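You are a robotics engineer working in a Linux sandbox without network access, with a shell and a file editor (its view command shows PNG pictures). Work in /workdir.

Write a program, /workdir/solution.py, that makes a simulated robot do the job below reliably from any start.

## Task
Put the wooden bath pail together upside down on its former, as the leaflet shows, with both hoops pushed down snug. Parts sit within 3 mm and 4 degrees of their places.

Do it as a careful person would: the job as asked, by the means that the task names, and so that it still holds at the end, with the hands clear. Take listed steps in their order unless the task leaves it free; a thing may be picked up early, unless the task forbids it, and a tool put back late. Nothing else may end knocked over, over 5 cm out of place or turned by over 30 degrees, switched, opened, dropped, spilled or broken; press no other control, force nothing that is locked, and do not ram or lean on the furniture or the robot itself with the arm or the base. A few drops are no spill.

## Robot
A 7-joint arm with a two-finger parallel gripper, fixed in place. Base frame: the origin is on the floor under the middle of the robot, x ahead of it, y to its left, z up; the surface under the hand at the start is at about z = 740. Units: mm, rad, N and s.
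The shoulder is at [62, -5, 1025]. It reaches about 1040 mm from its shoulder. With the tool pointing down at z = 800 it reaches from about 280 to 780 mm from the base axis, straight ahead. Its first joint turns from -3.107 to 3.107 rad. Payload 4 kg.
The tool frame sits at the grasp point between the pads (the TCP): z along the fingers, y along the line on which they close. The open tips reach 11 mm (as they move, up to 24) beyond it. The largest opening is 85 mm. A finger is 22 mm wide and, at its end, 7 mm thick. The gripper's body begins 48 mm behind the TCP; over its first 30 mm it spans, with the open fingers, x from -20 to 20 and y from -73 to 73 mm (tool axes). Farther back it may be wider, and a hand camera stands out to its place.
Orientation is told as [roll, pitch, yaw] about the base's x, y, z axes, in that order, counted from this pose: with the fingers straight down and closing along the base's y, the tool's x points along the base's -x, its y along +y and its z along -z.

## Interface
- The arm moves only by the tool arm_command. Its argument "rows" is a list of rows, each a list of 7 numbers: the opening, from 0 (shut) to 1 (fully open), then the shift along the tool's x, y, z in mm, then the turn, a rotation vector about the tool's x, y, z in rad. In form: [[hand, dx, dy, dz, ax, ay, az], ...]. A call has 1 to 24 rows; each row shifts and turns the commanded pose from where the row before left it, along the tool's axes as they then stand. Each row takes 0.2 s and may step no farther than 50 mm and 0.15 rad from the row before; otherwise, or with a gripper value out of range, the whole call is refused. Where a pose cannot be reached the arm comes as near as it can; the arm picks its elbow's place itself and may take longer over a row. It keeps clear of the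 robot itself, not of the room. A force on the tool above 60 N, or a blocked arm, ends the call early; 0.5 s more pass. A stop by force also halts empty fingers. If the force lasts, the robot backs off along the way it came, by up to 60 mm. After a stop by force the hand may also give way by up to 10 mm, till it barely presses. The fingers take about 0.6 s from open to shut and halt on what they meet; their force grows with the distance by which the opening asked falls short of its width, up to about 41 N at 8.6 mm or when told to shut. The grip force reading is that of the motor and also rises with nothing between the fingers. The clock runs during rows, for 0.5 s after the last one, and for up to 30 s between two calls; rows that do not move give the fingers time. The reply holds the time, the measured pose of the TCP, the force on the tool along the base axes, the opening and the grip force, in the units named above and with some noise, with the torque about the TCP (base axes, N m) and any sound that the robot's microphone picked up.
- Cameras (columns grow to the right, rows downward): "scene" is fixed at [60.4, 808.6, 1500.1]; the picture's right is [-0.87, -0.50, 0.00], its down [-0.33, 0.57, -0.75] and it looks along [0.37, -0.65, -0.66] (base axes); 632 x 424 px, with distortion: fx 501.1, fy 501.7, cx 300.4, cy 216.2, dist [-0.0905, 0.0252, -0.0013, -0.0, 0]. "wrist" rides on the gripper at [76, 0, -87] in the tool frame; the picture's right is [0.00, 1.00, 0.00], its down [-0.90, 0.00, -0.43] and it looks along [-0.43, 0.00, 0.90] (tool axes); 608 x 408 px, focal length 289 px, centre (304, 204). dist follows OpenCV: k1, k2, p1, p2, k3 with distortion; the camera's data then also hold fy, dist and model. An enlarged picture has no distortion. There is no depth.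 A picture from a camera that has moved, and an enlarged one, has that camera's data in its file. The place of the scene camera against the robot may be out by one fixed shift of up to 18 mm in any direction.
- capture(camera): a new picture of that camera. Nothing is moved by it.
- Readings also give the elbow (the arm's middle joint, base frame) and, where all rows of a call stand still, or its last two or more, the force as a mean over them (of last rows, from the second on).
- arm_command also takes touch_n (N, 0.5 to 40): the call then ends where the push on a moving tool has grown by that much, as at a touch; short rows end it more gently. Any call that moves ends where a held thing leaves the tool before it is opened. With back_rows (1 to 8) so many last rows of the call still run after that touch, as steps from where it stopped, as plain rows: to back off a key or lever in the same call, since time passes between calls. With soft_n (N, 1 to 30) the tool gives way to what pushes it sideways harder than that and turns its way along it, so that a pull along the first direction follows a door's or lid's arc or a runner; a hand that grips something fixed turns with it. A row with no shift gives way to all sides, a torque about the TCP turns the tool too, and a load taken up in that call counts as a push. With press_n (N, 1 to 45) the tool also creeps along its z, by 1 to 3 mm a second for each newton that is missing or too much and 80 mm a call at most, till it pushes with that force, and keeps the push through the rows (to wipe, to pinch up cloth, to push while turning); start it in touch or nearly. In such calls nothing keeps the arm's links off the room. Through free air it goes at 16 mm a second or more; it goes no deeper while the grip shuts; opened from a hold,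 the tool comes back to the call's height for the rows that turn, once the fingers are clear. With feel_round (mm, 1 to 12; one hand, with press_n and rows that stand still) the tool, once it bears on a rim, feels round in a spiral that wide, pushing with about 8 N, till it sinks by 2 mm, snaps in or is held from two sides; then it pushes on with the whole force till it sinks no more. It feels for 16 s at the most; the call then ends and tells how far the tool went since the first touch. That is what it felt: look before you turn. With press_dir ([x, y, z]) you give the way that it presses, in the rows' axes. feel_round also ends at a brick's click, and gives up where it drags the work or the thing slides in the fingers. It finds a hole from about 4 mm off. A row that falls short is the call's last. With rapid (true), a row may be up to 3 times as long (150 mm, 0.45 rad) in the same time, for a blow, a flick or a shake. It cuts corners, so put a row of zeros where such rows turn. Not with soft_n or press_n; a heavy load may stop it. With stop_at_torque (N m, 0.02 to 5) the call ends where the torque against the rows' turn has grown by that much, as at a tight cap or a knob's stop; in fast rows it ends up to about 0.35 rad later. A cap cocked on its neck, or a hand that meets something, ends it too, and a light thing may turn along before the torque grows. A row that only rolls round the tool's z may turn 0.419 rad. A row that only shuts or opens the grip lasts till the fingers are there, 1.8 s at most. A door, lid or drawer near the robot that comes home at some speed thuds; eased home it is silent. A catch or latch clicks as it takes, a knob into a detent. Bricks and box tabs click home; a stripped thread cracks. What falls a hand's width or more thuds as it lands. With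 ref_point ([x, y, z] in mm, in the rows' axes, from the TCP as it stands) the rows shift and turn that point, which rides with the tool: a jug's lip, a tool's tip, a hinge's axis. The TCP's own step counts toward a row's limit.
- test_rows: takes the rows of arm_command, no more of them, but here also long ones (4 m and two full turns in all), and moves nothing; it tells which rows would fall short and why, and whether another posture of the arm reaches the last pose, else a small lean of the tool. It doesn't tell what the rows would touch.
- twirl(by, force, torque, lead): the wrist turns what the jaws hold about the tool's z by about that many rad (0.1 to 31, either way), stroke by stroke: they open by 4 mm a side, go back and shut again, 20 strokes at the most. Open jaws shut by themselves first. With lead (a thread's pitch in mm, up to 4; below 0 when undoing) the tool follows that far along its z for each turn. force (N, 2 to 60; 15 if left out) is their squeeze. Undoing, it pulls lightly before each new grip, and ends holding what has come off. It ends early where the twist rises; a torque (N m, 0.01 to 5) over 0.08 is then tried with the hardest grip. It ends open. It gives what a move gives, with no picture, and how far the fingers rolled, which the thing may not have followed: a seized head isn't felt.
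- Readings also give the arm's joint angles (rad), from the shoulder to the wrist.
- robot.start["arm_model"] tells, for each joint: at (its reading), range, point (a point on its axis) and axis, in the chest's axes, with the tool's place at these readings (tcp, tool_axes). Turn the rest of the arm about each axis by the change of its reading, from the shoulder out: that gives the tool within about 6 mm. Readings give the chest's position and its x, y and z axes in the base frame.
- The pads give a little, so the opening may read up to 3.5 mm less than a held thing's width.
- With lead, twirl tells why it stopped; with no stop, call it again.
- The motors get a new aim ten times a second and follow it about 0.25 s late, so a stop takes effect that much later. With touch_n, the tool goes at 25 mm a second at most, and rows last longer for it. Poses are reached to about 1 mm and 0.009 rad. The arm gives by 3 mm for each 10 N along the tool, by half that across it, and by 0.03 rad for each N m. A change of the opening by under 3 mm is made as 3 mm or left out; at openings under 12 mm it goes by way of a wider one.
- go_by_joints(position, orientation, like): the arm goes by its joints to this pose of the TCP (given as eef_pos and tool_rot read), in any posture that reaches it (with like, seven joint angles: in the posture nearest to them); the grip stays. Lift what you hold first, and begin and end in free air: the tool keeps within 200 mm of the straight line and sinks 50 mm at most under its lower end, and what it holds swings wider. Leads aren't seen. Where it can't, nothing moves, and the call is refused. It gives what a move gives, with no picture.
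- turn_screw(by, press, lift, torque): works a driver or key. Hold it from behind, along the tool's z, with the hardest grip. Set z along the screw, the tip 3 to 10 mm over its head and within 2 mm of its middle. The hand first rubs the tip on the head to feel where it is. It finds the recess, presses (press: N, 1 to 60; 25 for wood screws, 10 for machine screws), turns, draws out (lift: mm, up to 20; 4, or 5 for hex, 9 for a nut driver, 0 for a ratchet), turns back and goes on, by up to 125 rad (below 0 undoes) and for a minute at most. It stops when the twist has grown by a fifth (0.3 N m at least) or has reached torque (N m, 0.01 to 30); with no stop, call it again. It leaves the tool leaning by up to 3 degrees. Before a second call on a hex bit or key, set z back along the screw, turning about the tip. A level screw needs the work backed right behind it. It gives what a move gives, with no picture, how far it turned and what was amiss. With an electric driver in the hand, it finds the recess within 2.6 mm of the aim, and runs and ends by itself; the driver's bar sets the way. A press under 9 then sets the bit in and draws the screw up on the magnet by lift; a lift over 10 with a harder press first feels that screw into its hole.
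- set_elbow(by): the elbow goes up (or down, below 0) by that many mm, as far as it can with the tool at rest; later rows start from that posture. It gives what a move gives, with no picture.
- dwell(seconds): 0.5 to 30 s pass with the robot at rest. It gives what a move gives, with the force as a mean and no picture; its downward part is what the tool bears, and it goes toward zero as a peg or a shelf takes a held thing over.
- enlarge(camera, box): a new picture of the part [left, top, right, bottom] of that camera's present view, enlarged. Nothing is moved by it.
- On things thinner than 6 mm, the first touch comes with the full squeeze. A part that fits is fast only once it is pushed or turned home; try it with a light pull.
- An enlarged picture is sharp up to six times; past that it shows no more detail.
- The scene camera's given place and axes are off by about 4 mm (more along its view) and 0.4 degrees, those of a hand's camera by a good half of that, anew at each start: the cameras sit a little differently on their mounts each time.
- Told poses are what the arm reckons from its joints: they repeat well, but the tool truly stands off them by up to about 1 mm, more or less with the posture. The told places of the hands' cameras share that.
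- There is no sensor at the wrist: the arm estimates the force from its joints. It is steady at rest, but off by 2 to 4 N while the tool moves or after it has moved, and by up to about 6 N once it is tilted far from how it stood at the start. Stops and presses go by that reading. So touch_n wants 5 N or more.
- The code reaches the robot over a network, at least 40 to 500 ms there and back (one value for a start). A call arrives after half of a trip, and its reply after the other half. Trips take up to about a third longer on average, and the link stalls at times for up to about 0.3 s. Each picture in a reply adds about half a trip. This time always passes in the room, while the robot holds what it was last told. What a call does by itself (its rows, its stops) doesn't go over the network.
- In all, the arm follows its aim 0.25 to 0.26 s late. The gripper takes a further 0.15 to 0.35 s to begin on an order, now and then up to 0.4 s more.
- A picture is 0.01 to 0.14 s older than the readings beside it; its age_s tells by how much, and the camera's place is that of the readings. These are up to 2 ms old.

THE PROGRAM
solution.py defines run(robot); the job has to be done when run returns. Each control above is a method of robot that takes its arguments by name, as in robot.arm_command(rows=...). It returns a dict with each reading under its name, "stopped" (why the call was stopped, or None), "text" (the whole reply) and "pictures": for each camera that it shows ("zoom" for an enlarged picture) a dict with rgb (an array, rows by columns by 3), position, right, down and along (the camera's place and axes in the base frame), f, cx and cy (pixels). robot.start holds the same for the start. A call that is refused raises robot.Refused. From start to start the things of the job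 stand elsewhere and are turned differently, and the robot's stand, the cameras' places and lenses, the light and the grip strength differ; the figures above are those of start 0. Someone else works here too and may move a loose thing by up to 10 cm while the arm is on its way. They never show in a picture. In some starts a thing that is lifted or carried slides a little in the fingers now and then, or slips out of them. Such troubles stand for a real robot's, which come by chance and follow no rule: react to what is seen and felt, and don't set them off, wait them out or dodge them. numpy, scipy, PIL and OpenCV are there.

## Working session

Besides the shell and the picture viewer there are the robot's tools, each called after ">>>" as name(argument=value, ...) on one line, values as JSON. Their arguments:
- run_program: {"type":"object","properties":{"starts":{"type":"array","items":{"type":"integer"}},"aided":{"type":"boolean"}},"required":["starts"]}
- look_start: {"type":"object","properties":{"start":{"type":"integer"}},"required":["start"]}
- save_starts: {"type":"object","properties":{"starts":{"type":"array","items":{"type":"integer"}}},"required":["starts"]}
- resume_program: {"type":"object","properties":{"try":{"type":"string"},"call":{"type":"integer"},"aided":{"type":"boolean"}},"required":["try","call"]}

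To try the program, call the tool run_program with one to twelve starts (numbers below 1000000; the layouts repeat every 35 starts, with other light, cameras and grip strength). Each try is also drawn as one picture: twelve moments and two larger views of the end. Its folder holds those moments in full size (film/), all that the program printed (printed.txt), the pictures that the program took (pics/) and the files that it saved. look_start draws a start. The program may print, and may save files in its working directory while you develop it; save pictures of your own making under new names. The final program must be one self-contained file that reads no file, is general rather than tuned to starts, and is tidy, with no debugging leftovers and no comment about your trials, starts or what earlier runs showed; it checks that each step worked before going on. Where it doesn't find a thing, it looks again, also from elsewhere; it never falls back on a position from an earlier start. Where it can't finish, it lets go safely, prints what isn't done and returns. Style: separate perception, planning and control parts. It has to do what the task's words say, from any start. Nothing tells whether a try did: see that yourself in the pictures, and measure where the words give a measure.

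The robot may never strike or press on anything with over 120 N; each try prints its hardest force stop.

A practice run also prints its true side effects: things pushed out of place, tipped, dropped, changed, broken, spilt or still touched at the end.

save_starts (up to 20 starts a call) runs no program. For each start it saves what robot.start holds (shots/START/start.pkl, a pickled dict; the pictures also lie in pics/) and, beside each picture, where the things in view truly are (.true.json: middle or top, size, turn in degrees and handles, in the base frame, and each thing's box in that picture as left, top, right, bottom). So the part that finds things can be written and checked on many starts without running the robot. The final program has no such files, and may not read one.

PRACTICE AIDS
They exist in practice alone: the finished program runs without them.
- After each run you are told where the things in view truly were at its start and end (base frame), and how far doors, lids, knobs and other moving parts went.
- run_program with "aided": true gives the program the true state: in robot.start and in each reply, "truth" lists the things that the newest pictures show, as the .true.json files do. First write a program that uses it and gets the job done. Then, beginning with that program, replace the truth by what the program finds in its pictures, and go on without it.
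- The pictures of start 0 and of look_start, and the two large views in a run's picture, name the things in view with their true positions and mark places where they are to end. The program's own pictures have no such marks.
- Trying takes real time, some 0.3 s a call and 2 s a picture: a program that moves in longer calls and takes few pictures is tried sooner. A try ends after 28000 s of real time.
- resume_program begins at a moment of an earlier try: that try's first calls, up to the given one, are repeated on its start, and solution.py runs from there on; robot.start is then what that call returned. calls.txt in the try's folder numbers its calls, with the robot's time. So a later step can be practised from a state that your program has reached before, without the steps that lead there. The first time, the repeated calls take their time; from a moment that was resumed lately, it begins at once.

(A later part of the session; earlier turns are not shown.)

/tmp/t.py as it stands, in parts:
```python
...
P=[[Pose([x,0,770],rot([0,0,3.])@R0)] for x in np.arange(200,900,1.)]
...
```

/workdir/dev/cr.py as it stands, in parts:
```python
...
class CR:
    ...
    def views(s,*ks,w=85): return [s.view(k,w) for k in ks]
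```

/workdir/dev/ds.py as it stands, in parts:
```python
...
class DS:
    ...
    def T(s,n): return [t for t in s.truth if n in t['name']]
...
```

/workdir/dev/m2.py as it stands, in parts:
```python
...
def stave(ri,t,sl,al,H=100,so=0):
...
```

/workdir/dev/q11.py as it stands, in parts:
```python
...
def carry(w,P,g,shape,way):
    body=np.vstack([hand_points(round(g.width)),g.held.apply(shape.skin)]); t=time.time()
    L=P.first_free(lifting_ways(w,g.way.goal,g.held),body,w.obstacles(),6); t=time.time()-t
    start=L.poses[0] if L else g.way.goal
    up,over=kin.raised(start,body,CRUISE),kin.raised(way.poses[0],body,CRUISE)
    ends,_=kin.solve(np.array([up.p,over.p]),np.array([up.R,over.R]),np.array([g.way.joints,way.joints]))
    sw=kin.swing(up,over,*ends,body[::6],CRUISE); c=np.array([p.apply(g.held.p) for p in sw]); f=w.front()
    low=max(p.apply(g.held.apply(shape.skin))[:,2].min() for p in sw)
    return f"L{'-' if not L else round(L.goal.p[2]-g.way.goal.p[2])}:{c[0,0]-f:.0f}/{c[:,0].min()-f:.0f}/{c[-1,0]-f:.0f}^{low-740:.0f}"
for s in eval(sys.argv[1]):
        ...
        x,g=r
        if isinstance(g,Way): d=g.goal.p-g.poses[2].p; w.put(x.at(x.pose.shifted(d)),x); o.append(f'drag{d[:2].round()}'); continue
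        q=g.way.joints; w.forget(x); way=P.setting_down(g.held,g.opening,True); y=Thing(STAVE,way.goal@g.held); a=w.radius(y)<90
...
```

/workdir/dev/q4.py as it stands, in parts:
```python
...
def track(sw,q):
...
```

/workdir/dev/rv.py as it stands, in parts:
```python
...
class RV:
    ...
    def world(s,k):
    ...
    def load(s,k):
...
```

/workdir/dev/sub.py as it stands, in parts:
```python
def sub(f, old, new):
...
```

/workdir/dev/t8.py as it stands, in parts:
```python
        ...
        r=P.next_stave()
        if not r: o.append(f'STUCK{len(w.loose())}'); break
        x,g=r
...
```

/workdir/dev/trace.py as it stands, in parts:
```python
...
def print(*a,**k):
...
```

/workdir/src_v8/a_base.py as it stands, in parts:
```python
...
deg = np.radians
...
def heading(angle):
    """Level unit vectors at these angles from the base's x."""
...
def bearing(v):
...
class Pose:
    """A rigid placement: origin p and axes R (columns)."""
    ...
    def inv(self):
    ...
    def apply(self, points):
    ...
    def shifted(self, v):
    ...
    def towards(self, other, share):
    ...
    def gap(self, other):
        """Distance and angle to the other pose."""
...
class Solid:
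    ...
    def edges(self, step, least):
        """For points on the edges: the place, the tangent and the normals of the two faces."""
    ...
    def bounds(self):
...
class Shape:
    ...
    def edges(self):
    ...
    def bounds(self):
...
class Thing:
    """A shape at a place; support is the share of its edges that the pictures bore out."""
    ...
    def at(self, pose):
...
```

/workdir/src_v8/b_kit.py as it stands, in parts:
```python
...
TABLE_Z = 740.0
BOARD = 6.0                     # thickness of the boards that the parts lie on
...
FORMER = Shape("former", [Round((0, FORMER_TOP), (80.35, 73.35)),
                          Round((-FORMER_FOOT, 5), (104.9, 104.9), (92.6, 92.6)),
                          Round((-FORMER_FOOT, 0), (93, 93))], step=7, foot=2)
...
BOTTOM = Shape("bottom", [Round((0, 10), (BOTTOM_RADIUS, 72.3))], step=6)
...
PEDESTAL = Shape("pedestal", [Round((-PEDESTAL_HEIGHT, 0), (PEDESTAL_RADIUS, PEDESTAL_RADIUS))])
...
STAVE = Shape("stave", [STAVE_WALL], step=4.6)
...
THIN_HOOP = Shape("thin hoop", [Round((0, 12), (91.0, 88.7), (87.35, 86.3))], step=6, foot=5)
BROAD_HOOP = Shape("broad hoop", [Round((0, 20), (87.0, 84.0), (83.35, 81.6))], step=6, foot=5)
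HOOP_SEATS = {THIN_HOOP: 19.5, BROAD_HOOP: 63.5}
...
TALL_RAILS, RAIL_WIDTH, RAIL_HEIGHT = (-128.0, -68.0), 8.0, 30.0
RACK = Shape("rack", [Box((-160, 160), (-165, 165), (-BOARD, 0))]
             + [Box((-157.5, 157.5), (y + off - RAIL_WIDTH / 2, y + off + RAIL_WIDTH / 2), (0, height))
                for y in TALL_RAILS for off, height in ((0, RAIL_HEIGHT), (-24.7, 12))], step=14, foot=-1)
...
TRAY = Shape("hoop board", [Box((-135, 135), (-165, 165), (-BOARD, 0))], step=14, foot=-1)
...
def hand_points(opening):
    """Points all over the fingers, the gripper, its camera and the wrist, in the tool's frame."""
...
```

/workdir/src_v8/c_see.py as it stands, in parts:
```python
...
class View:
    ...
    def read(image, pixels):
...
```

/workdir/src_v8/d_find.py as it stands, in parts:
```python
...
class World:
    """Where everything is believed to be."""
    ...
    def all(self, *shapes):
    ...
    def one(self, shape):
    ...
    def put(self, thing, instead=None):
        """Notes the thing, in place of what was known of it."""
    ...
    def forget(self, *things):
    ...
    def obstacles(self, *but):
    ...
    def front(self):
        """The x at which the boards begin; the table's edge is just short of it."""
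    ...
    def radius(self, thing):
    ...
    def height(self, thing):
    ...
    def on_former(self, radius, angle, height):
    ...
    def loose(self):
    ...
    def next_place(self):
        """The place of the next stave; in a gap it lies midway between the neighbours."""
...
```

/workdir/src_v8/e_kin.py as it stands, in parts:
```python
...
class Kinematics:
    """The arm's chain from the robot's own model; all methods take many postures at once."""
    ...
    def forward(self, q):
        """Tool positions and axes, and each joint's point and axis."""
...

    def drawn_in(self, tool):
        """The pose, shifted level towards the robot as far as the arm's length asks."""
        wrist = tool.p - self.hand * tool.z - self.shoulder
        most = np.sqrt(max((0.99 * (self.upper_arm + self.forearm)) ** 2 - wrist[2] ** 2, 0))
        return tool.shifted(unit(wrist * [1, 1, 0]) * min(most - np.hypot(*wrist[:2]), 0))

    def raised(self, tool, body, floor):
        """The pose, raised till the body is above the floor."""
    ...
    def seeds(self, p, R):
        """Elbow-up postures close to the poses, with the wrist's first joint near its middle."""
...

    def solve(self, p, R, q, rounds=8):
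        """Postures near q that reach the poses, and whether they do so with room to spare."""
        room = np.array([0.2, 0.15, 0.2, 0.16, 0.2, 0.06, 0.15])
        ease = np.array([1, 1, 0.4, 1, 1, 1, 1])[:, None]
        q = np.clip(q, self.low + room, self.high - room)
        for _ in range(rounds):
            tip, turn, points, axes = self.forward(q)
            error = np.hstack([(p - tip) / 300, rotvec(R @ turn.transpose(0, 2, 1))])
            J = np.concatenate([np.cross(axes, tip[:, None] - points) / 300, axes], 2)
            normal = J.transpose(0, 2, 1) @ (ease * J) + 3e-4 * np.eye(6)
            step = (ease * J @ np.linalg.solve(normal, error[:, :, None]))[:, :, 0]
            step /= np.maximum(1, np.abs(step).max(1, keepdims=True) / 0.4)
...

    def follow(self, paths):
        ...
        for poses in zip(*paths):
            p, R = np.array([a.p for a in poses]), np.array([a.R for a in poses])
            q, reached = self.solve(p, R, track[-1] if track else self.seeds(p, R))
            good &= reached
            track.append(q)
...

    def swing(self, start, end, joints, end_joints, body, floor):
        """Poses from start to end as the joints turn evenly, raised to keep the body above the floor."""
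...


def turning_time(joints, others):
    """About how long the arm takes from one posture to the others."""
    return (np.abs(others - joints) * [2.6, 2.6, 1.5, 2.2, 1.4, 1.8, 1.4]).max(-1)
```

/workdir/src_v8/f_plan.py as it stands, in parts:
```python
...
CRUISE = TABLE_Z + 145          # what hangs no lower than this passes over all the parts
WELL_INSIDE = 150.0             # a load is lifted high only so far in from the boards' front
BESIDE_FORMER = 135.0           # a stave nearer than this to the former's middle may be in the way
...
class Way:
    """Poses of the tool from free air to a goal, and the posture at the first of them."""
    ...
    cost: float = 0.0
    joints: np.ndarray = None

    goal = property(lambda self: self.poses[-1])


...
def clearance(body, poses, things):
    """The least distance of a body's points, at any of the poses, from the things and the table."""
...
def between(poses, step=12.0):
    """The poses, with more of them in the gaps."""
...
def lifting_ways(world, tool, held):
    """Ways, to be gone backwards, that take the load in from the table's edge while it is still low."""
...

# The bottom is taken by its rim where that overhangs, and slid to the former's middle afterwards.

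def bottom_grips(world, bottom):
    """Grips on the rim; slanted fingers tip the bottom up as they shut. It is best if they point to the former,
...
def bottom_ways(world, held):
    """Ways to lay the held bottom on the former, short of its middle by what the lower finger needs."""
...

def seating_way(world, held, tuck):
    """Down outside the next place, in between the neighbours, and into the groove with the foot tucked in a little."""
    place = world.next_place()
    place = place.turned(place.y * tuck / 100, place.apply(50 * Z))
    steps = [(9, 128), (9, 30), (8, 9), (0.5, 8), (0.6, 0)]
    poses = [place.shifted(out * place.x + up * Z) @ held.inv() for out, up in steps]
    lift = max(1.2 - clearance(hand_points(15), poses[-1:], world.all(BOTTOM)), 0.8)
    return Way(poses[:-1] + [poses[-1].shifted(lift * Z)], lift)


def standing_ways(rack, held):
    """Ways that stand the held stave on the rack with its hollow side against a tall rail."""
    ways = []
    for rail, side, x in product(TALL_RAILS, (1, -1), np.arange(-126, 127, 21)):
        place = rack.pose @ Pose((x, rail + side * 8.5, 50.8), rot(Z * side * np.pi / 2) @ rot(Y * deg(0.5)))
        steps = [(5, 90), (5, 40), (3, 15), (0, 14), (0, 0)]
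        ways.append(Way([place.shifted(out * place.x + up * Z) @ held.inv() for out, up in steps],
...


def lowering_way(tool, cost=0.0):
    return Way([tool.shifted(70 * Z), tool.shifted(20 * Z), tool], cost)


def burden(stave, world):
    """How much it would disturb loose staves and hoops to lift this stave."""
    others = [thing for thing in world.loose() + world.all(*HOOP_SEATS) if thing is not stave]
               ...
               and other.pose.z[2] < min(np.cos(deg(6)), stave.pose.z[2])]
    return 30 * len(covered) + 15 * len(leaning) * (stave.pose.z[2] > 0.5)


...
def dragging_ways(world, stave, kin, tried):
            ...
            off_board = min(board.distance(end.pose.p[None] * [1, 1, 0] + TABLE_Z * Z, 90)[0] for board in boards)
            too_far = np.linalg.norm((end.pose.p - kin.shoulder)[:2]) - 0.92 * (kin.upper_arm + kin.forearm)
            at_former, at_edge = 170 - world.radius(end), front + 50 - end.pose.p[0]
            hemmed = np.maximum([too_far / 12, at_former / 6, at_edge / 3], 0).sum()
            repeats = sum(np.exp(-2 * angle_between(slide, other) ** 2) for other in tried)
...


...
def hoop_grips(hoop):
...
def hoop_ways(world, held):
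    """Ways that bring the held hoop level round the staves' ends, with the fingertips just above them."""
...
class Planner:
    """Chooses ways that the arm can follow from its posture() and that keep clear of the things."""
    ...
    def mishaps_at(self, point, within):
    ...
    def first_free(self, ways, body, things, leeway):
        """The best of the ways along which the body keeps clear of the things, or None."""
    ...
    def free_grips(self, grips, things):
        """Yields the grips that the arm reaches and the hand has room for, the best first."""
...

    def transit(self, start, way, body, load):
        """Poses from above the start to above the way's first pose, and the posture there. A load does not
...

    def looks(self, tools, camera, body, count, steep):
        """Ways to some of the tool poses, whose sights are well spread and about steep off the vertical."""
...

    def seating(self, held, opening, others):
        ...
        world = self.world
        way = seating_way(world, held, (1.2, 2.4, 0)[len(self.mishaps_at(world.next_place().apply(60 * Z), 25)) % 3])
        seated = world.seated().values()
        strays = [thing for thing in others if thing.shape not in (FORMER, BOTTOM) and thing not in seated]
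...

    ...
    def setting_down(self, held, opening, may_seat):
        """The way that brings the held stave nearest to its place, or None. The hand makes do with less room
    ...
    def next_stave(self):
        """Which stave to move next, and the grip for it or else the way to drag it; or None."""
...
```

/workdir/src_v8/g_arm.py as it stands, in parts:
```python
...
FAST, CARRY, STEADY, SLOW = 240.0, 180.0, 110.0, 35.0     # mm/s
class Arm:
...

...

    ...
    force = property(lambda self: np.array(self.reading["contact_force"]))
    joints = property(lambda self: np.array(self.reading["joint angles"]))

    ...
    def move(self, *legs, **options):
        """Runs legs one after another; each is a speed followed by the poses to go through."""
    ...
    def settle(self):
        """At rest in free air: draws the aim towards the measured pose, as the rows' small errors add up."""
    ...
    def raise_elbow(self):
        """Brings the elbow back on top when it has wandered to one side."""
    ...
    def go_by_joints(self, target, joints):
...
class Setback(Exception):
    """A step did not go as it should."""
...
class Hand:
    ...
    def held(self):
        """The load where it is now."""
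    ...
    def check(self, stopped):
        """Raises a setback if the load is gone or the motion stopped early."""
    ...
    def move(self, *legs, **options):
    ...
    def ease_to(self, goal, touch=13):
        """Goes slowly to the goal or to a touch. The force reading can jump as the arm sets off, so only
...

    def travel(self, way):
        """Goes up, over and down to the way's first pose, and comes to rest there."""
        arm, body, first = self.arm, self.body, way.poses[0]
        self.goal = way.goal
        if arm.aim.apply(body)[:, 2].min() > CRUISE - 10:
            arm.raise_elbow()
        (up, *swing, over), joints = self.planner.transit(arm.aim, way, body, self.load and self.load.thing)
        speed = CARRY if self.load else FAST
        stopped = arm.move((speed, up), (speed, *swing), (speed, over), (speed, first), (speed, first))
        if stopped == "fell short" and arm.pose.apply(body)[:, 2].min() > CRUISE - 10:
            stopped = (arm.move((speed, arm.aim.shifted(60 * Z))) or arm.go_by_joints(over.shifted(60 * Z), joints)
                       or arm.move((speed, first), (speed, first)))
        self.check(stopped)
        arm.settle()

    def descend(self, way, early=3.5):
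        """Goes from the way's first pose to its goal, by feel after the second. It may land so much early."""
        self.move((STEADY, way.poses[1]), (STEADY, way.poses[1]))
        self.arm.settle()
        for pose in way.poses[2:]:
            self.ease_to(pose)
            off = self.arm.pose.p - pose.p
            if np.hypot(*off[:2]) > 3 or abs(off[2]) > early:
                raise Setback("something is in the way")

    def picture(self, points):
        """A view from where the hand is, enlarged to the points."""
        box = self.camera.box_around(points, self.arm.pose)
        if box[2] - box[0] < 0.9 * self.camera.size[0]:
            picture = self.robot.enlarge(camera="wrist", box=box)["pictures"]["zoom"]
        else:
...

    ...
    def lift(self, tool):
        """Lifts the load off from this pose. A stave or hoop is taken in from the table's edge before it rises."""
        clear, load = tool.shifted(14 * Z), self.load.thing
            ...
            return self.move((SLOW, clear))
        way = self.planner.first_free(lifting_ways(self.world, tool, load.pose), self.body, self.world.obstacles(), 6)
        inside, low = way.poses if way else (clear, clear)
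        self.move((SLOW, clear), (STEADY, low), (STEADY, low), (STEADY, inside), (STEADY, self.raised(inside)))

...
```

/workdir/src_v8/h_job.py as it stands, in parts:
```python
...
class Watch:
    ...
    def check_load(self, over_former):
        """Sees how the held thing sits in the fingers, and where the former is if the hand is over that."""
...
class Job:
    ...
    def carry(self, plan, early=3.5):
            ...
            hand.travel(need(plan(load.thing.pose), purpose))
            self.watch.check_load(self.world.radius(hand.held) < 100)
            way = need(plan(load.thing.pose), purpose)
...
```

```bash
cd /workdir && cat > /tmp/e.py <<'E'
exec(open('/workdir/dev/sub.py').read())
f='e_kin.py'
between(f,'    def swing(self','\n\ndef turning_time','''    def sweep(self, start, end, joints, end_joints, share):
        """Poses at these shares of the way from start to end, as the joints turn evenly."""
        p, R, _, _ = self.forward(joints + share[:, None] * (end_joints - joints))
        first, last = (Pose(p[k], R[k]).inv() @ pose for k, pose in ((0, start), (-1, end)))
        return [Pose(*model) @ first.towards(last, s) for *model, s in zip(p, R, share)]

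    def swing(self, start, end, joints, end_joints, body, floor):
        """A sweep that is raised to keep the body above the floor."""
        share = np.linspace(0, 1, 41)
        poses = self.sweep(start, end, joints, end_joints, share)
        lowest = np.array([pose.apply(body)[:, 2].min() for pose in poses])
        level = np.minimum(floor, np.minimum(lowest[0] + 1000 * share, lowest[-1] + 1000 * (1 - share)))
        return [self.raised(pose, body, height) for pose, height in zip(poses, level - 1e-6)]
''')
sub(f,'''    def solve(self, p, R, q, rounds=8):
        """Postures near q that reach the poses, and whether they do so with room to spare."""
''','''    def solve(self, poses, q=None, rounds=8):
        """Postures near q that reach the poses, and whether they do so with room to spare."""
        p, R = np.array([pose.p for pose in poses]), np.array([pose.R for pose in poses])
''')
sub(f,"        q = np.clip(q, self.low + room, self.high - room)\n","        q = np.clip(self.seeds(p, R) if q is None else q, self.low + room, self.high - room)\n")
sub(f,'''            p, R = np.array([a.p for a in poses]), np.array([a.R for a in poses])
            q, reached = self.solve(p, R, track[-1] if track else self.seeds(p, R))
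''','''            q, reached = self.solve(poses, track[-1] if track else None)
''')
f='f_plan.py'
sub(f,"WELL_INSIDE = 150.0             # a load is lifted high only so far in from the boards' front",
      "WELL_INSIDE = 150.0             # what falls so far in from the boards' front stays on the table")
sub(f,'''    joints: np.ndarray = None
''','''    joints: np.ndarray = None
    felt: int = 2               # the first of the poses that are gone to by feel
''')
sub(f,'''# The bottom is taken by its rim''','''class Relief:
    """How high the things stand within a radius of any place on the table."""
    STEP, CORNER, SIZE = 6.0, np.array([-100, -750]), np.array([200, 280])

    def __init__(self, things, radius):
        points = np.vstack([thing.pose.apply(thing.shape.skin) for thing in things])
        top = np.full(self.SIZE, TABLE_Z + 22)
        np.maximum.at(top, self.cells(points), points[:, 2])
        self.top = cv2.dilate(top, cv2.getStructuringElement(cv2.MORPH_ELLIPSE, [2 * round(radius / self.STEP) + 1] * 2))

    def cells(self, points):
        index = np.round((points[..., :2] - self.CORNER) / self.STEP).astype(int)
        return tuple(np.moveaxis(np.clip(index, 0, self.SIZE - 1), -1, 0))

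    def under(self, points):
        return self.top[self.cells(points)]


def cheapest_curve(start, end, toll):
    """Places along the smooth curve from start to end for which toll(places) adds up to the least."""
    pulls = np.vstack([0 * X] + [length * heading(deg(np.arange(0, 360, 20))) for length in (80, 170, 280, 420)])
    t = np.linspace(0, 1, 61)[:, None]
    bends = 3 * t * (1 - t) * ((1 - t) * pulls[:, None, None] + t * pulls[:, None])
    curves = start + t * (end - start) + bends.reshape(-1, len(t), 3)
    return curves[np.argmin(np.sum(toll(curves) * np.linalg.norm(np.gradient(curves, axis=1), axis=2), 1))]


# The bottom is taken by its rim''')
between(f,'def seating_way(','def standing_ways','''def seating_way(world, held, tuck):
    """From outside the next place in between the neighbours, and into the groove with the foot tucked in a little.
    A place by the table's edge is come to from the side, close along the pail."""
    place, middle = world.next_place(), world.one(FORMER).pose.p
    widest = np.arccos(np.clip((world.front() + 90 - middle[0]) / 110, -1, -0.15))
    arc = np.clip(bearing(place.x), -widest, widest) - bearing(place.x)
    place = place.turned(place.y * tuck / 100, place.apply(50 * Z))
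    steps = [(30, 25, arc), *((14, 25, turn) for turn in np.linspace(arc, 0, 6)), (8, 9, 0), (0.5, 8, 0), (0.6, 0, 0)]
    poses = [place.shifted(out * place.x + up * Z).turned(Z * turn, middle) @ held.inv() for out, up, turn in steps]
    lift = max(1.2 - clearance(hand_points(15), poses[-1:], world.all(BOTTOM)), 0.8)
    return Way(poses[:-1] + [poses[-1].shifted(lift * Z)], lift, felt=len(poses) - 3)


''')
sub(f,"steps = [(5, 90), (5, 40),","steps = [(5, 50), (5, 40),")
sub(f,"Way([tool.shifted(70 * Z), tool.shifted(20 * Z), tool], cost)","Way([tool.shifted(45 * Z), tool.shifted(20 * Z), tool], cost)")
sub(f,'''    """How much it would disturb loose staves and hoops to lift this stave."""''','''    """How much loose staves and hoops stand against lifting this stave and taking it in from the table's edge."""''')
sub(f,'''    return 30 * len(covered) + 15 * len(leaning) * (stave.pose.z[2] > 0.5)
''','''    lane = [stave.pose.shifted(39 * Z + inward * X) for inward in range(30, 100, 10)]
    behind = stave.pose.p[0] < world.front() + 100 and clearance(STAVE.core, lane, others) < 4
    return 30 * len(covered) + 15 * len(leaning) * (stave.pose.z[2] > 0.5) + 5 * behind
''')
between(f,'    def transit(self','    def looks(self','''    def transit(self, start, way, body):
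        """Poses from above the start to above the way's first pose, and the posture there."""
        kin = self.kin
        up, over = (kin.raised(pose, body, CRUISE) for pose in (start, way.poses[0]))
        ends, _ = kin.solve([up, over], [self.posture(), way.joints])
        for floor in CRUISE + np.array([0, 60, 130]):
            poses = kin.swing(up, over, *ends, body[::6], floor)
            if clearance(body[::6], poses[2:-2:2], self.world.bounds()) > 8:
                break
        return [up, *poses[1:], over], ends[1]

    def lifting(self, tool, held, body):
        """The best of the lifting ways, or None. It rather passes close by the neighbours than high above them."""
        ways = {self.first_free(lifting_ways(self.world, tool, held), body, self.world.obstacles(), leeway): more
                for leeway, more in ((6, 0), (-0.5, 6))}
        return min(filter(None, ways), key=lambda way: way.cost + ways[way], default=None)

    def route(self, start, end, radius):
        """Places for a load of this radius from start to end, round what is tall and off the table's edge.
        With each, the share of the load's turn that is made by then; it turns where it has the most room."""
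        kin, inside, relief = self.kin, self.world.front() + WELL_INSIDE, Relief(self.world.obstacles(), radius)

        def toll(places):
            beyond = np.linalg.norm((places - kin.shoulder)[..., :2], axis=-1) - 0.96 * (kin.upper_arm + kin.forearm)
            return (1 + np.maximum(relief.under(places) - TABLE_Z - 36, 0) / 10 + np.maximum(beyond, 0) / 3
                    + 8 * (np.maximum(inside - places[..., 0], 0) / WELL_INSIDE) ** 2)

        places = cheapest_curve(start, end, toll)
        turned = np.cumsum(np.linalg.norm(np.diff(places, axis=0), axis=1) / toll(places[1:]) ** 2 + 1e-9)
        return places, np.r_[0, turned / turned[-1]]

    def carrying(self, start, way, body, load):
        """Poses from the start to the way's first pose on which the load stays low, so that it would not fall far;
        or None if the arm cannot follow them."""
        kin, things, end, joints = self.kin, self.world.obstacles(), way.poses[0], self.posture()
        skin = load.shape.skin @ (end @ load.pose).R.T
        places, share = self.route(start.apply(load.pose.p), end.apply(load.pose.p), np.hypot(*skin.T[:2]).max() + 18)
        places[1:-1, 2] = places[[0, -1], 2].min()
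        poses = [kin.drawn_in(pose.shifted(place - pose.apply(load.pose.p)))
                 for pose, place in zip(kin.sweep(start, end, joints, way.joints, share), places)]
        points = np.array([pose.apply(body) for pose in poses])
        needed = places[:, 2] + np.maximum((Relief(things, 12).under(points) + 15 - points[..., 2]).max(1), 0)
        gone = np.r_[0, np.cumsum([np.dot(a.gap(b), (1, 150)) for a, b in zip(poses, poses[1:])])]
        heights = np.max(needed - 1.5 * np.maximum(np.abs(gone[:, None] - gone) - 15, 0), 1)
        poses = [kin.drawn_in(pose.shifted(lift * Z)) for pose, lift in zip(poses, heights - places[:, 2])]
        _, reached = kin.solve(poses, joints + share[:, None] * (way.joints - joints))
        return poses if reached.all() and clearance(body[::3], poses, things) > 3 else None

''')
f='g_arm.py'
between(f,'    def travel(self, way):','    def picture(self','''    def travel(self, way):
        """Goes over the things to the way's first pose, and comes to rest there. A load is kept low."""
        arm, body, first = self.arm, self.body, way.poses[0]
        self.goal = way.goal
        if arm.aim.apply(body)[:, 2].min() > CRUISE - 10:
            arm.raise_elbow()
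        high, joints = self.planner.transit(arm.aim, way, body)
        low = self.load and self.planner.carrying(arm.aim, way, body, self.load.thing)
        up, *swing, over = low or high
        speed = CARRY if self.load else FAST
        stopped = arm.move((speed, up), (speed, *swing), (speed, over), (speed, first), (speed, first))
        if stopped == "fell short" and (low or arm.pose.apply(body)[:, 2].min() > CRUISE - 10):
            stopped = (arm.move((speed, self.raised(arm.aim).shifted(60 * Z)))
                       or arm.go_by_joints(high[-1].shifted(60 * Z), joints)
                       or arm.move((speed, first), (speed, first)))
        self.check(stopped)
        arm.settle()

    def descend(self, way, early=3.5):
        """Goes from the way's first pose to its goal, at last by feel. It may land so much early."""
        free = way.poses[1:way.felt]
        self.move((STEADY, *free), (STEADY, free[-1]))
        self.arm.settle()
        for pose in way.poses[way.felt:]:
            self.ease_to(pose)
            off = self.arm.pose.p - pose.p
            if np.hypot(*off[:2]) > 3 or abs(off[2]) > early:
                raise Setback("something is in the way")

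''')
sub(f,'''        """Lifts the load off from this pose. A stave or hoop is taken in from the table's edge before it rises."""''','''        """Lifts the load off from this pose. A stave or hoop is taken in from the table's edge."""''')
sub(f,'''        way = self.planner.first_free(lifting_ways(self.world, tool, load.pose), self.body, self.world.obstacles(), 6)
''','''        way = self.planner.lifting(tool, load.pose, self.body)
''')
sub(f,"(STEADY, low), (STEADY, inside), (STEADY, self.raised(inside)))","(STEADY, low), (STEADY, inside))")
sub('h_job.py',"self.watch.check_load(self.world.radius(hand.held) < 100)","self.watch.check_load(self.world.radius(hand.held) < BESIDE_FORMER)")
E
python3 /tmp/e.py && grep -n "\.solve(" src/*.py | grep -v linalg; awk 'length>120' src/*.py; cat dev/rv.py
```

```text
src/e_kin.py:89:            q, reached = self.solve(poses, track[-1] if track else None)
src/f_plan.py:356:        ends, _ = kin.solve([up, over], [self.posture(), way.joints])
src/f_plan.py:397:        _, reached = kin.solve(poses, joints + share[:, None] * (way.joints - joints))
        self.top = cv2.dilate(top, cv2.getStructuringElement(cv2.MORPH_ELLIPSE, [2 * round(radius / self.STEP) + 1] * 2))
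exec(open('/workdir/dev/ds.py').read()); exec(open('/workdir/dev/top.py').read())
SH={x.name:x for x in (FORMER,RACK,TRAY,THIN_HOOP,BROAD_HOOP,BOTTOM,STAVE,PEDESTAL)}
st=pickle.load(open('/workdir/shots/0/start.pkl','rb')); kin=Kinematics(st)
import os
HUES=pickle.load(open('/workdir/dev/hues.pkl','rb')) if os.path.exists('/workdir/dev/hues.pkl') else {}
class RV:
    def __init__(s,run):
        s.dir=sorted(glob.glob(f'/workdir/runs/*{run}'))[-1]; s.d=pickle.load(open(s.dir+'/views.pkl','rb'))
    def cam(s,k):
        c=Camera.__new__(Camera); e=s.d[k]['cam']; c.told=Pose(*e[:2]); c.error=Pose(*e[2:]); c.focal=289.4; c.centre=np.array([304,204]); c.size=np.array([608,408]); c.board_hue=HUES.get(getattr(s,'dir','').split('start')[-1],23.3); return c
    def view(s,k,cam=None):
        e=s.d[k]; P=Pose(*e['told'])
        return View(dict(rgb=cv2.imdecode(e['rgb'],1),f=e['f'],cx=e['c'][0]+.5,cy=e['c'][1]+.5,position=P.p,down=P.y,along=P.z),cam or s.cam(k),e['w'])
    def views(s,*ks):
        c=s.cam(ks[-1]); return [s.view(k,c) for k in ks]
    def world(s,k):
        w=World(); w.things=[Thing(SH[n],Pose(p,R)) for n,p,R in s.d[k]['world']]; return w
    def load(s,k):
        l=s.d[k]['load']; return l and Thing(SH[l[0]],Pose(*l[1:]))
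    def show(s,ks,cols=3,w=500,over=True):
        ims=[]
        for k in ks:
            v=s.view(k); T=[t for t in s.world(k).things if t.shape not in (RACK,TRAY,PEDESTAL)]; l=s.load(k)
            ims.append(draw(v,(T+([l.at(v.tool@l.pose)] if l else [])) if over else [],1,s.world(k).all(RACK),crop=False))
        sheet(ims,'/workdir/v/a.png',cols,w,w*2//3,list(ks))
if __name__=='__main__' and len(sys.argv)>2 and sys.argv[0].endswith('rv.py'):
    RV(sys.argv[1]).show(eval(sys.argv[2]),*map(int,sys.argv[3:]))
```

```bash
cd /workdir && python3 - <<'E'
exec(open('/workdir/dev/sub.py').read())
sub('f_plan.py','''        self.top = cv2.dilate(top, cv2.getStructuringElement(cv2.MORPH_ELLIPSE, [2 * round(radius / self.STEP) + 1] * 2))
''','''        width = 2 * round(radius / self.STEP) + 1
        self.top = cv2.dilate(top, cv2.getStructuringElement(cv2.MORPH_ELLIPSE, (width, width)))
''')
E
cat > dev/mkw.py <<'E'
import glob,pickle,re,os
W={}
for d in sorted(glob.glob('/workdir/runs/0[23]*_start*')):
    if not os.path.exists(d+'/views.pkl') or '036_' in d: continue
    n=int(d.split('start')[1])%35
    V=pickle.load(open(d+'/views.pkl','rb'))
    for e in V:
        names=[t[0] for t in e['world']]
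        if names.count('stave')==10 and all(k in names for k in ('bottom','thin hoop','broad hoop')) and not e['load']:
            b=[t for t in e['world'] if t[0]=='bottom'][0]
            if b[1][2]<800: W[n]=[t for t in e['world'] if t[0]!='pedestal']
            break
pickle.dump(W,open('/workdir/dev/worlds.pkl','wb')); print(sorted(W))
E
python3 dev/mkw.py
cat > dev/t16.py <<'E'
exec(open('/workdir/dev/ds.py').read())
st=pickle.load(open('/workdir/shots/0/start.pkl','rb')); kin=Kinematics(st); q=np.array(st['joint angles'])
SH={x.name:x for x in (FORMER,RACK,TRAY,THIN_HOOP,BROAD_HOOP,BOTTOM,STAVE)}
W=pickle.load(open('/workdir/dev/worlds.pkl','rb')); ims=[]
def px(p): return (int((F[1]+520-p[1])*0.6),int((F[0]+260-p[0])*0.6))
def carry(w,P,g,shape,way):
    global q
    body=np.vstack([hand_points(round(g.width)),g.held.apply(shape.skin)]); t=time.time()
    L=None if shape is BOTTOM else P.lifting(g.way.goal,g.held,body)
    start=L.poses[0] if L else g.way.goal.shifted(14*Z)
    q=kin.solve([start],[g.way.joints])[0][0]
    sw=P.carrying(start,way,body,Thing(shape,g.held)); t=time.time()-t; f=w.front()
    s=f"{'-' if not L else round(L.goal.p[2]-g.way.goal.p[2])}:"
    if not sw: q=way.joints; return s+'HIGH'
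    c=np.array([p.apply(g.held.p) for p in sw]); low=max(p.apply(g.held.apply(shape.skin))[:,2].min() for p in sw)
    dur=0.2*sum(max(np.array(a.gap(b))/[36,0.14]) for a,b in zip(sw,sw[1:]))
    pts=[g.way.goal.apply(g.held.p),*c,*[p.apply(g.held.p) for p in way.poses]]
    cv2.polylines(ims[-1],[np.array([px(p) for p in pts])],False,(0,0,255) if low>820 else (255,0,0),1,cv2.LINE_AA)
    q=way.joints
    return s+f"{c[:,0].min()-f:.0f}^{low-740:.0f},{dur:.0f}s"+(f"(cpu{t:.1f})" if t>2 else '')
for s in eval(sys.argv[1]):
    if s not in W: continue
    w=World(); w.things=[Thing(SH[n],Pose(p,R)) for n,p,R in W[s]]; P=Planner(kin,w,lambda:q); F=w.one(FORMER).pose.p
    ims.append(np.full((280,600,3),255,np.uint8))
    for th in w.things:
        for p in th.pose.apply(th.shape.edges[:,0]): cv2.circle(ims[-1],px(p),0,(150,150,150))
    q=np.array(st['joint angles']); t=time.time(); b=w.one(BOTTOM); w.put(Thing(PEDESTAL,Pose(b.pose.p)))
    g=next(P.free_grips(bottom_grips(w,b),w.obstacles(b)),None); w.forget(b); q=g.way.joints
    o=[s,f'F{F[0]:.0f}/{F[0]-w.front():.0f}','B'+carry(w,P,g,BOTTOM,P.first_free(bottom_ways(w,g.held),hand_points(22),w.obstacles(),0.3))]
    w.put(Thing(BOTTOM,w.on_former(0,0,80)))
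    for k in range(24):
        if not w.loose(): break
        r=P.next_stave()
        if not r: o.append(f'STUCK{len(w.loose())}'); break
        x,g=r
        if isinstance(g,Way): d=g.goal.p-g.poses[2].p; w.put(x.at(x.pose.shifted(d)),x); o.append(f'drag{d[:2].round()}'); continue
        q=g.way.joints; w.forget(x); way=P.setting_down(g.held,g.opening,True); y=Thing(STAVE,way.goal@g.held); a=w.radius(y)<90
        o.append(('' if a else 'E')+carry(w,P,g,STAVE,way))
        y=w.put(y.at(y.pose.shifted(-Z*(w.height(y)-50 if a else 0.8))))
    for sh in HOOP_SEATS:
        h=w.one(sh); g=next(P.free_grips(hoop_grips(h),w.obstacles(h))); w.forget(h); q=g.way.joints
        o.append('H'+carry(w,P,g,sh,P.first_free(hoop_ways(w,g.held),hand_points(14),w.obstacles(*w.all(STAVE)),0.3)))
    print(*o,flush=True)
ims+=[ims[0]*0]*(-len(ims)%3); cv2.imwrite('/workdir/v/a.png',np.vstack([np.hstack(ims[i:i+3]) for i in range(0,len(ims),3)]))
E
time python3 dev/t16.py "[2,3,4,8,33,34]"
```

```text
[0, 1, 2, 3, 4, 5, 6, 7, 8, 9, 10, 11, 12, 14, 16, 17, 18, 19, 20, 21, 23, 24, 25, 26, 29, 30, 31, 32, 33, 34]
2 F468/87 B-:80^127,2s 39:87^45,2s 39:150^45,6s 39:150^45,4s 39:150^45,4s 39:150^45,6s 39:87^51,3s 39:71^51,2s 39:71^51,3s 39:71^45,4s E14:112^58,6s 39:71^45,4s H39:87^163,4s H-:87^207,5s
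3 F552/162 B-:83^127,2s 39:150^46,3s 39:150^46,6s 39:150^47,4s 39:150^46,4s 39:145^46,6s 39:148^47,2s 39:88^51,2s 39:81^51,2s E14:84^59,5s 39:91^45,4s drag[-16. -58.] E39:111^61,4s 39:98^45,6s H14:162^163,3s H25:162^163,2s
4 F615/178 B-:94^127,1s 39:150^46,3s 39:150^45,6s 39:150^45,4s 39:148^46,4s 39:150^45,6s 39:150^45,2s 39:107^51,2s 39:91^51,2s 39:37^51,3s E14:147^51,2s E14:115^57,4s 39:33^51,7s H14:174^163,3s H14:178^163,3s
8 F534/147 B-:HIGH 39:147^45,3s 39:150^45,6s 39:150^45,4s 39:150^46,4s 39:148^46,6s 39:145^51,2s 39:80^51,2s 39:82^51,2s 39:91^51,4s E39:117^59,5s 39:91^45,6s H14:147^163,2s H14:147^163,3s
33 F480/154 B-:83^127,1s 39:150^51,3s 39:150^51,6s 39:150^51,4s 39:150^51,4s 39:150^51,6s 39:146^51,2s 39:82^51,2s E14:190^53,3s E14:112^57,3s 39:78^51,2s E14:115^57,5s 39:91^51,4s E25:243^51,1s E14:138^57,4s 39:91^45,6s H14:154^163,3s H55:154^163,2s
34 F487/164 B-:81^127,1s 39:150^45,3s 39:150^45,6s 39:150^45,4s 39:150^45,4s 39:150^45,6s 39:148^51,2s 39:89^51,2s 39:83^51,2s 39:91^45,4s E14:185^51,2s E14:127^57,6s 39:100^45,6s H14:164^163,3s H14:164^163,4s
real	0m56.834s
user	0m56.123s
sys	0m0.751s
```

View /workdir/v/a.png

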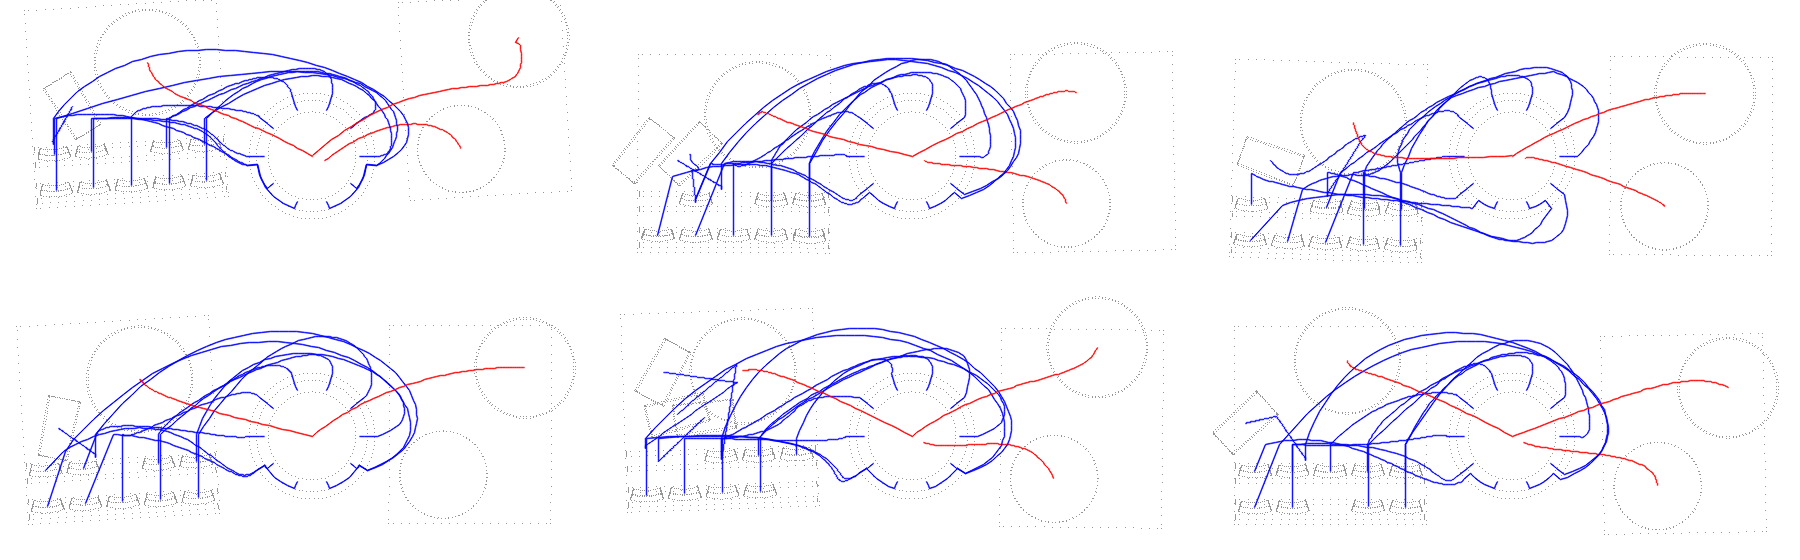

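```bash
cd /workdir && python3 - <<'E'
exec(open('/workdir/dev/sub.py').read())
f='f_plan.py'
sub('e_kin.py','''    def drawn_in(self, tool):''','''    def beyond(self, places):
        """How far the places on the table lie beyond the reach of an upright tool."""
        return np.linalg.norm((places - self.shoulder)[..., :2], axis=-1) - 0.96 * (self.upper_arm + self.forearm)

    def drawn_in(self, tool):''')
sub(f,'''            too_far = np.linalg.norm((end.pose.p - kin.shoulder)[:2]) - 0.92 * (kin.upper_arm + kin.forearm)
''','')
sub(f,"np.maximum([too_far / 12, at_former","np.maximum([(kin.beyond(end.pose.p) + 30) / 12, at_former")
between(f,'        kin, inside, relief = self.kin','        places = cheapest_curve','''        inside, relief = self.world.front() + WELL_INSIDE, Relief(self.world.obstacles(), radius)

        def toll(places):
            tall, outside = relief.under(places) - TABLE_Z - BOARD - RAIL_HEIGHT, inside - places[..., 0]
            tall, outside, far = np.maximum([tall, outside, self.kin.beyond(places)], 0)
            return 1 + tall / 10 + (outside / 40) ** 2 + far / 3

''')
between(f,'def seating_way(','    poses = [place.shifted(out * place.x + up * Z).turned','''def seating_way(world, kin, held, tuck):
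    """From outside the next place in between the neighbours, and into the groove with the foot tucked in a little.
    A place by the table's edge is come to close along the pail: from the nearer side, or from the rack's side
    if the arm does not reach round the back."""
    place, middle = world.next_place(), world.one(FORMER).pose.p
    widest, angle = np.arccos(np.clip((world.front() + 90 - middle[0]) / 110, -1, -0.2)), bearing(place.x)
    if angle < deg(-110) and kin.beyond(middle) > -BESIDE_FORMER - 10:
        angle += 2 * np.pi
    arc = np.clip(angle, -widest, widest) - angle
    place = place.turned(place.y * tuck / 100, place.apply(50 * Z))
    steps = [(30, 25, arc), *((14, 25, turn) for turn in np.linspace(arc, 0, 8)), (8, 9, 0), (0.5, 8, 0), (0.6, 0, 0)]
''')
sub(f,'''        way = seating_way(world, held, (1.2, 2.4, 0)[len(self.mishaps_at(world.next_place().apply(60 * Z), 25)) % 3])
''','''        tuck = (1.2, 2.4, 0)[len(self.mishaps_at(world.next_place().apply(60 * Z), 25)) % 3]
        way = seating_way(world, self.kin, held, tuck)
''')
E
sed -i 's/o.append((.. if a else .E.)+carry(w,P,g,STAVE,way))/o.append(("" if a else "E")+carry(w,P,g,STAVE,way))/' dev/t16.py
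cat > /tmp/f.py <<'E'
import sys,re
for l in sys.stdin:
    t=l.split(); out=t[:2]
    for x in t[2:]:
        m=re.match(r'([BEH]?)([-\d]+):(-?\d+)\^(\d+),(\d+)s$',x)
        if m and (m[1]=='B' and int(m[4])<135 or m[1]=='H' and int(m[4])<170 or m[1] in('','E') and m[2] in('14','25','39') and int(m[3])>=65 and int(m[4])<70): continue
        out.append(x)
    print(*out,end=' | ')
E
(python3 dev/t16.py "range(0,17)" > /tmp/a.txt 2>&1 &  python3 dev/t16.py "range(17,35)" > /tmp/b.txt 2>&1; wait); cat /tmp/a.txt /tmp/b.txt | python3 /tmp/f.py
```

```text
0 F470/132 | 1 F509/169 -:84^51,2s | 2 F468/87 H-:87^207,5s | 3 F552/162 drag[-16. -58.] | 4 F615/178 | 5 F566/175 39:91^133,5s | 6 F624/143 | 7 F542/150 | 8 F534/147 B-:HIGH | 9 F460/143 39:HIGH 39:HIGH | Traceback (most recent call last): | File "/workdir/dev/t16.py", line 41, in <module> | h=w.one(sh); g=next(P.free_grips(hoop_grips(h),w.obstacles(h))); w.forget(h); q=g.way.joints | ~~~~^^^^^^^^^^^^^^^^^^^^^^^^^^^^^^^^^^^^^^^^^^^^ | StopIteration | 17 F570/199 39:59^51,3s | Traceback (most recent call last): | File "/workdir/dev/t16.py", line 41, in <module> | h=w.one(sh); g=next(P.free_grips(hoop_grips(h),w.obstacles(h))); w.forget(h); q=g.way.joints | ~~~~^^^^^^^^^^^^^^^^^^^^^^^^^^^^^^^^^^^^^^^^^^^^ | StopIteration | 
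```

```bash
cd /workdir && python3 - <<'E'
s=open('dev/t16.py').read()
s=s.replace("h=w.one(sh); g=","h=w.one(sh); h.pose=Pose([*h.pose.p[:2],746]); g=")
s=s.replace("    if not sw: q=way.joints; return s+'HIGH'","    if not sw: q=way.joints; return s+'HIGH'+str(WHY).replace(' ','')")
s=s.replace("W=pickle.load","""WHY=None
_solve=kin.solve
def solve(poses,q=None,rounds=8):
    global WHY
    r=_solve(poses,q,rounds)
    if len(poses)==61:
        bad=np.flatnonzero(~r[1]); WHY=(bad[[0,-1]].tolist(),r[0][bad[len(bad)//2]].round(2).tolist()) if len(bad) else 'clear'
    return r
kin.solve=solve
W=pickle.load""")
open('dev/t16.py','w').write(s)
E
(python3 dev/t16.py "[8,9,10,11,12,14,16,17,18,19,20]" > /tmp/a.txt 2>&1 &  python3 dev/t16.py "range(21,35)" > /tmp/b.txt 2>&1; wait); cat /tmp/a.txt /tmp/b.txt | python3 /tmp/f.py
```

```text
8 F534/147 B-:HIGH([17,28],[-0.79,1.37,0.0,1.04,-0.98,1.98,0.98]) | 9 F460/143 39:HIGH([40,59],[-0.5,0.52,-0.08,1.68,0.14,0.95,2.9]) 39:HIGH([46,58],[-0.41,0.45,-0.04,1.8,0.12,0.9,2.9]) | 10 F606/175 B-:HIGH([19,33],[-1.0,1.54,-0.04,0.59,-1.17,1.98,0.66]) 39:91^101,5s H14:HIGH([33,45],[-0.48,0.76,-0.04,1.2,0.12,1.19,2.9]) | 11 F626/190 | 12 F598/179 39:91^133,3s 39:111^133,4s | 14 F517/188 39:49^51,3s | 16 F670/196 B-:HIGH([23,47],[-0.81,1.57,-0.03,0.51,-1.22,1.98,0.59]) 39:53^51,4s 39:150^123,7s 39:150^123,5s | 17 F570/199 39:59^51,3s | 18 F524/83 39:62^51,2s 39:62^51,2s 39:61^44,4s 39:62^45,4s H-:83^193,3s | 19 F670/191 B-:HIGH([27,37],[-0.78,1.52,0.0,0.65,-1.22,1.98,0.68]) 39:62^51,4s 39:150^123,7s 39:150^123,5s drag[ 0. -90.] | 20 F613/157 E80:120^80,4s(cpu2.4) | 21 F623/197 E55:150^60,3s | 23 F555/174 H14:HIGH([33,56],[-0.34,0.73,-0.14,1.28,0.2,1.15,2.9]) | 24 F531/167 | 25 F573/187 39:50^51,5s H14:HIGH([30,56],[-0.33,0.79,-0.14,1.17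,0.2,1.2,2.9]) | 26 F617/190 E14:118^117,4s E14:58^68,4s -:75^120,2s | 29 F570/203 E14:95^109,5s E14:122^121,5s E14:122^121,5s 39:64^51,6s drag[35. 0.] | 30 F669/191 B-:HIGH([22,35],[-0.92,1.59,-0.01,0.48,-1.29,1.98,0.56]) 39:62^51,4s 39:150^123,7s 39:150^123,5s | 31 F618/131 | 32 F551/163 | 33 F480/154 | 34 F487/164 | 
```

```bash
cd /workdir && python3 - <<'E'
exec(open('/workdir/dev/sub.py').read())
f='f_plan.py'
between(f,'    def carrying(self','    def looks(self','''    def carrying(self, start, way, body, load):
        """Poses from the start to the way's first pose on which the load stays low, so that it would not fall far;
        or None if the arm cannot follow them."""
        kin, end, joints, middle = self.kin, way.poses[0], self.posture(), load.pose.p
        skin = load.shape.skin @ (end @ load.pose).R.T
        places, share = self.route(start.apply(middle), end.apply(middle), np.hypot(*skin.T[:2]).max() + 18)
        places[1:-1, 2] = places[[0, -1], 2].min()
        sweep = kin.sweep(start, end, joints, way.joints, share)
        swung = [pose.turned(Z * (bearing(place - kin.shoulder) - bearing(pose.apply(middle) - kin.shoulder)))
                 for pose, place in zip(sweep, places)]
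        routed = [kin.drawn_in(pose.shifted(place - pose.apply(middle))) for pose, place in zip(swung, places)]
        for poses in (self.skimming(poses, body, middle) for poses in (routed, sweep)):
            _, reached = kin.solve(poses, joints + share[:, None] * (way.joints - joints))
            if reached.all() and clearance(body[::3], between(poses, 20), self.world.obstacles()) > 3:
                return poses
        return None

    def skimming(self, poses, body, middle):
        """The poses, raised as far as the body needs to pass over the things; its middle climbs and sinks gently."""
        points, heights = np.array([pose.apply(body) for pose in poses]), [pose.apply(middle)[2] for pose in poses]
        sunk = Relief(self.world.obstacles(), 12).under(points) + 15 - points[..., 2]
        gone = np.r_[0, np.cumsum([np.dot(a.gap(b), (1, 150)) for a, b in zip(poses, poses[1:])])]
        ramps = heights + np.maximum(sunk.max(1), 0) - 1.5 * np.maximum(np.abs(gone[:, None] - gone) - 15, 0)
        return [self.kin.drawn_in(pose.shifted(lift * Z)) for pose, lift in zip(poses, ramps.max(1) - heights)]

''')
E
python3 dev/t16.py "[5,9,10,12,16,29]" | python3 /tmp/f.py
```

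```text
5 F566/175 39:91^133,5s | 9 F460/143 | 10 F606/175 39:91^115,5s | 12 F598/179 39:91^133,3s 39:111^133,4s | 16 F670/196 39:53^51,4s 39:150^123,7s 39:150^123,5s | 29 F570/203 E14:95^101,5s E14:122^121,5s E14:122^118,5s 39:64^51,6s drag[35. 0.] | 
```

View /workdir/v/a.png

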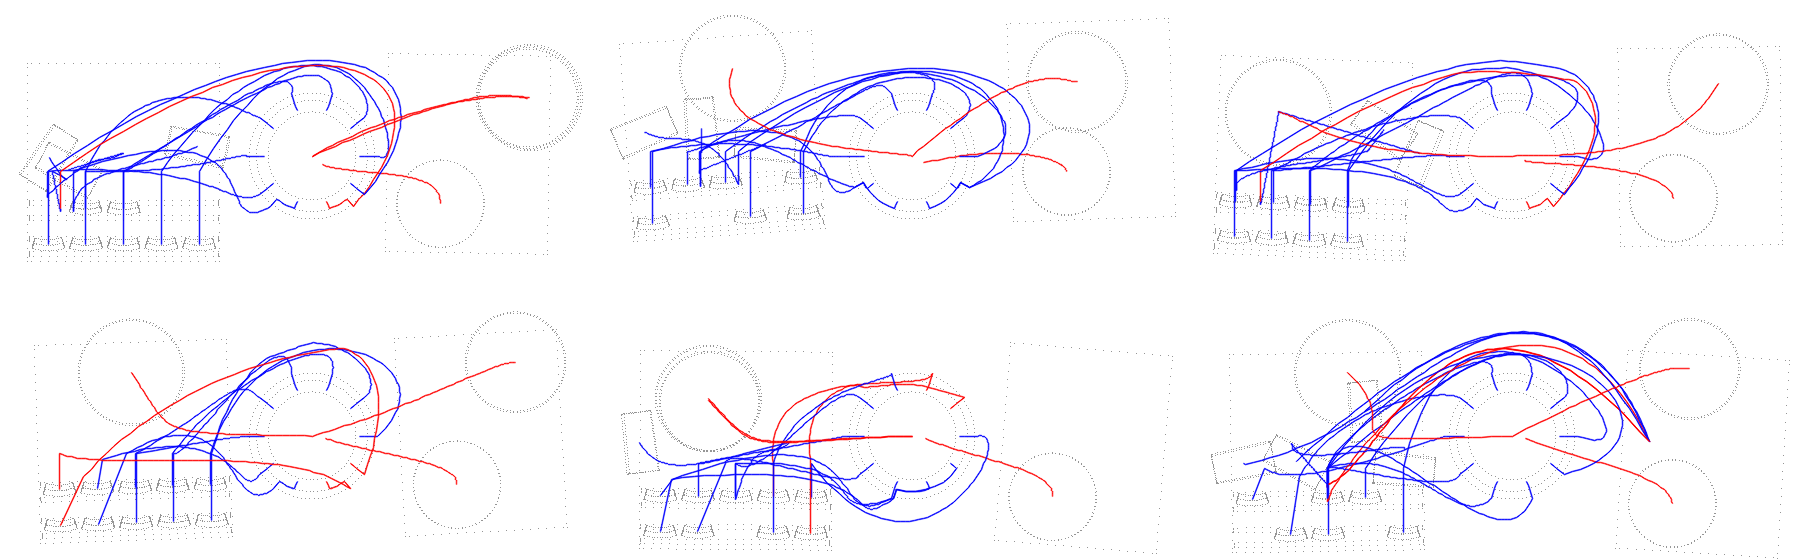

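```bash
cd /workdir && python3 - <<'E'
exec(open('/workdir/dev/sub.py').read())
f='f_plan.py'
between(f,'def seating_way(','    arc = np.clip(angle','''def seating_way(world, kin, held, tuck):
    """From outside the next place in between the neighbours, and into the groove with the foot tucked in a little.
    A place at the front is come to close along the pail from the rack's side; or from the other side, where that
    saves passing by the table's edge and the arm reaches round the back."""
    place, middle = world.next_place(), world.one(FORMER).pose.p
    inside, angle = middle[0] - world.front(), bearing(place.x)
    if angle < deg(-110) and (inside > WELL_INSIDE + 15 or kin.beyond(middle) > -BESIDE_FORMER - 10):
        angle += 2 * np.pi
    widest = deg(np.interp(inside, (WELL_INSIDE - 40, WELL_INSIDE), (100, 127)))
''')
E
(python3 dev/t16.py "range(0,18)" > /tmp/a.txt 2>&1 &  python3 dev/t16.py "range(18,35)" > /tmp/b.txt 2>&1; wait); cat /tmp/a.txt /tmp/b.txt | python3 /tmp/f.py; awk 'length>120' src/*.py; ./build.sh dev/trace.py
```

```text
0 F470/132 | 1 F509/169 -:84^51,2s | 2 F468/87 H-:87^197,3s | 3 F552/162 drag[-16. -58.] | 4 F615/178 | 5 F566/175 | 6 F624/143 | 7 F542/150 | 8 F534/147 | 9 F460/143 | 10 F606/175 | 11 F626/190 | 12 F598/179 | 14 F517/188 | 16 F670/196 39:53^51,4s 39:150^123,7s 39:150^123,5s | 17 F570/199 | 18 F524/83 39:64^51,2s 39:64^51,2s 39:64^44,4s 39:64^45,4s H-:83^193,3s | 19 F670/191 39:62^51,4s 39:150^123,7s 39:150^123,5s drag[ 0. -90.] | 20 F613/157 E80:120^80,4s(cpu2.2) | 21 F623/197 E55:150^60,3s | 23 F555/174 | 24 F531/167 | 25 F573/187 | 26 F617/190 E14:118^116,4s E14:58^69,4s -:91^120,2s | 29 F570/203 E14:95^101,5s E14:122^121,5s E14:122^118,5s drag[35. 0.] | 30 F669/191 39:62^51,4s 39:150^123,7s 39:150^123,5s | 31 F618/131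 | 32 F551/163 | 33 F480/154 | 34 F487/164 | 
```

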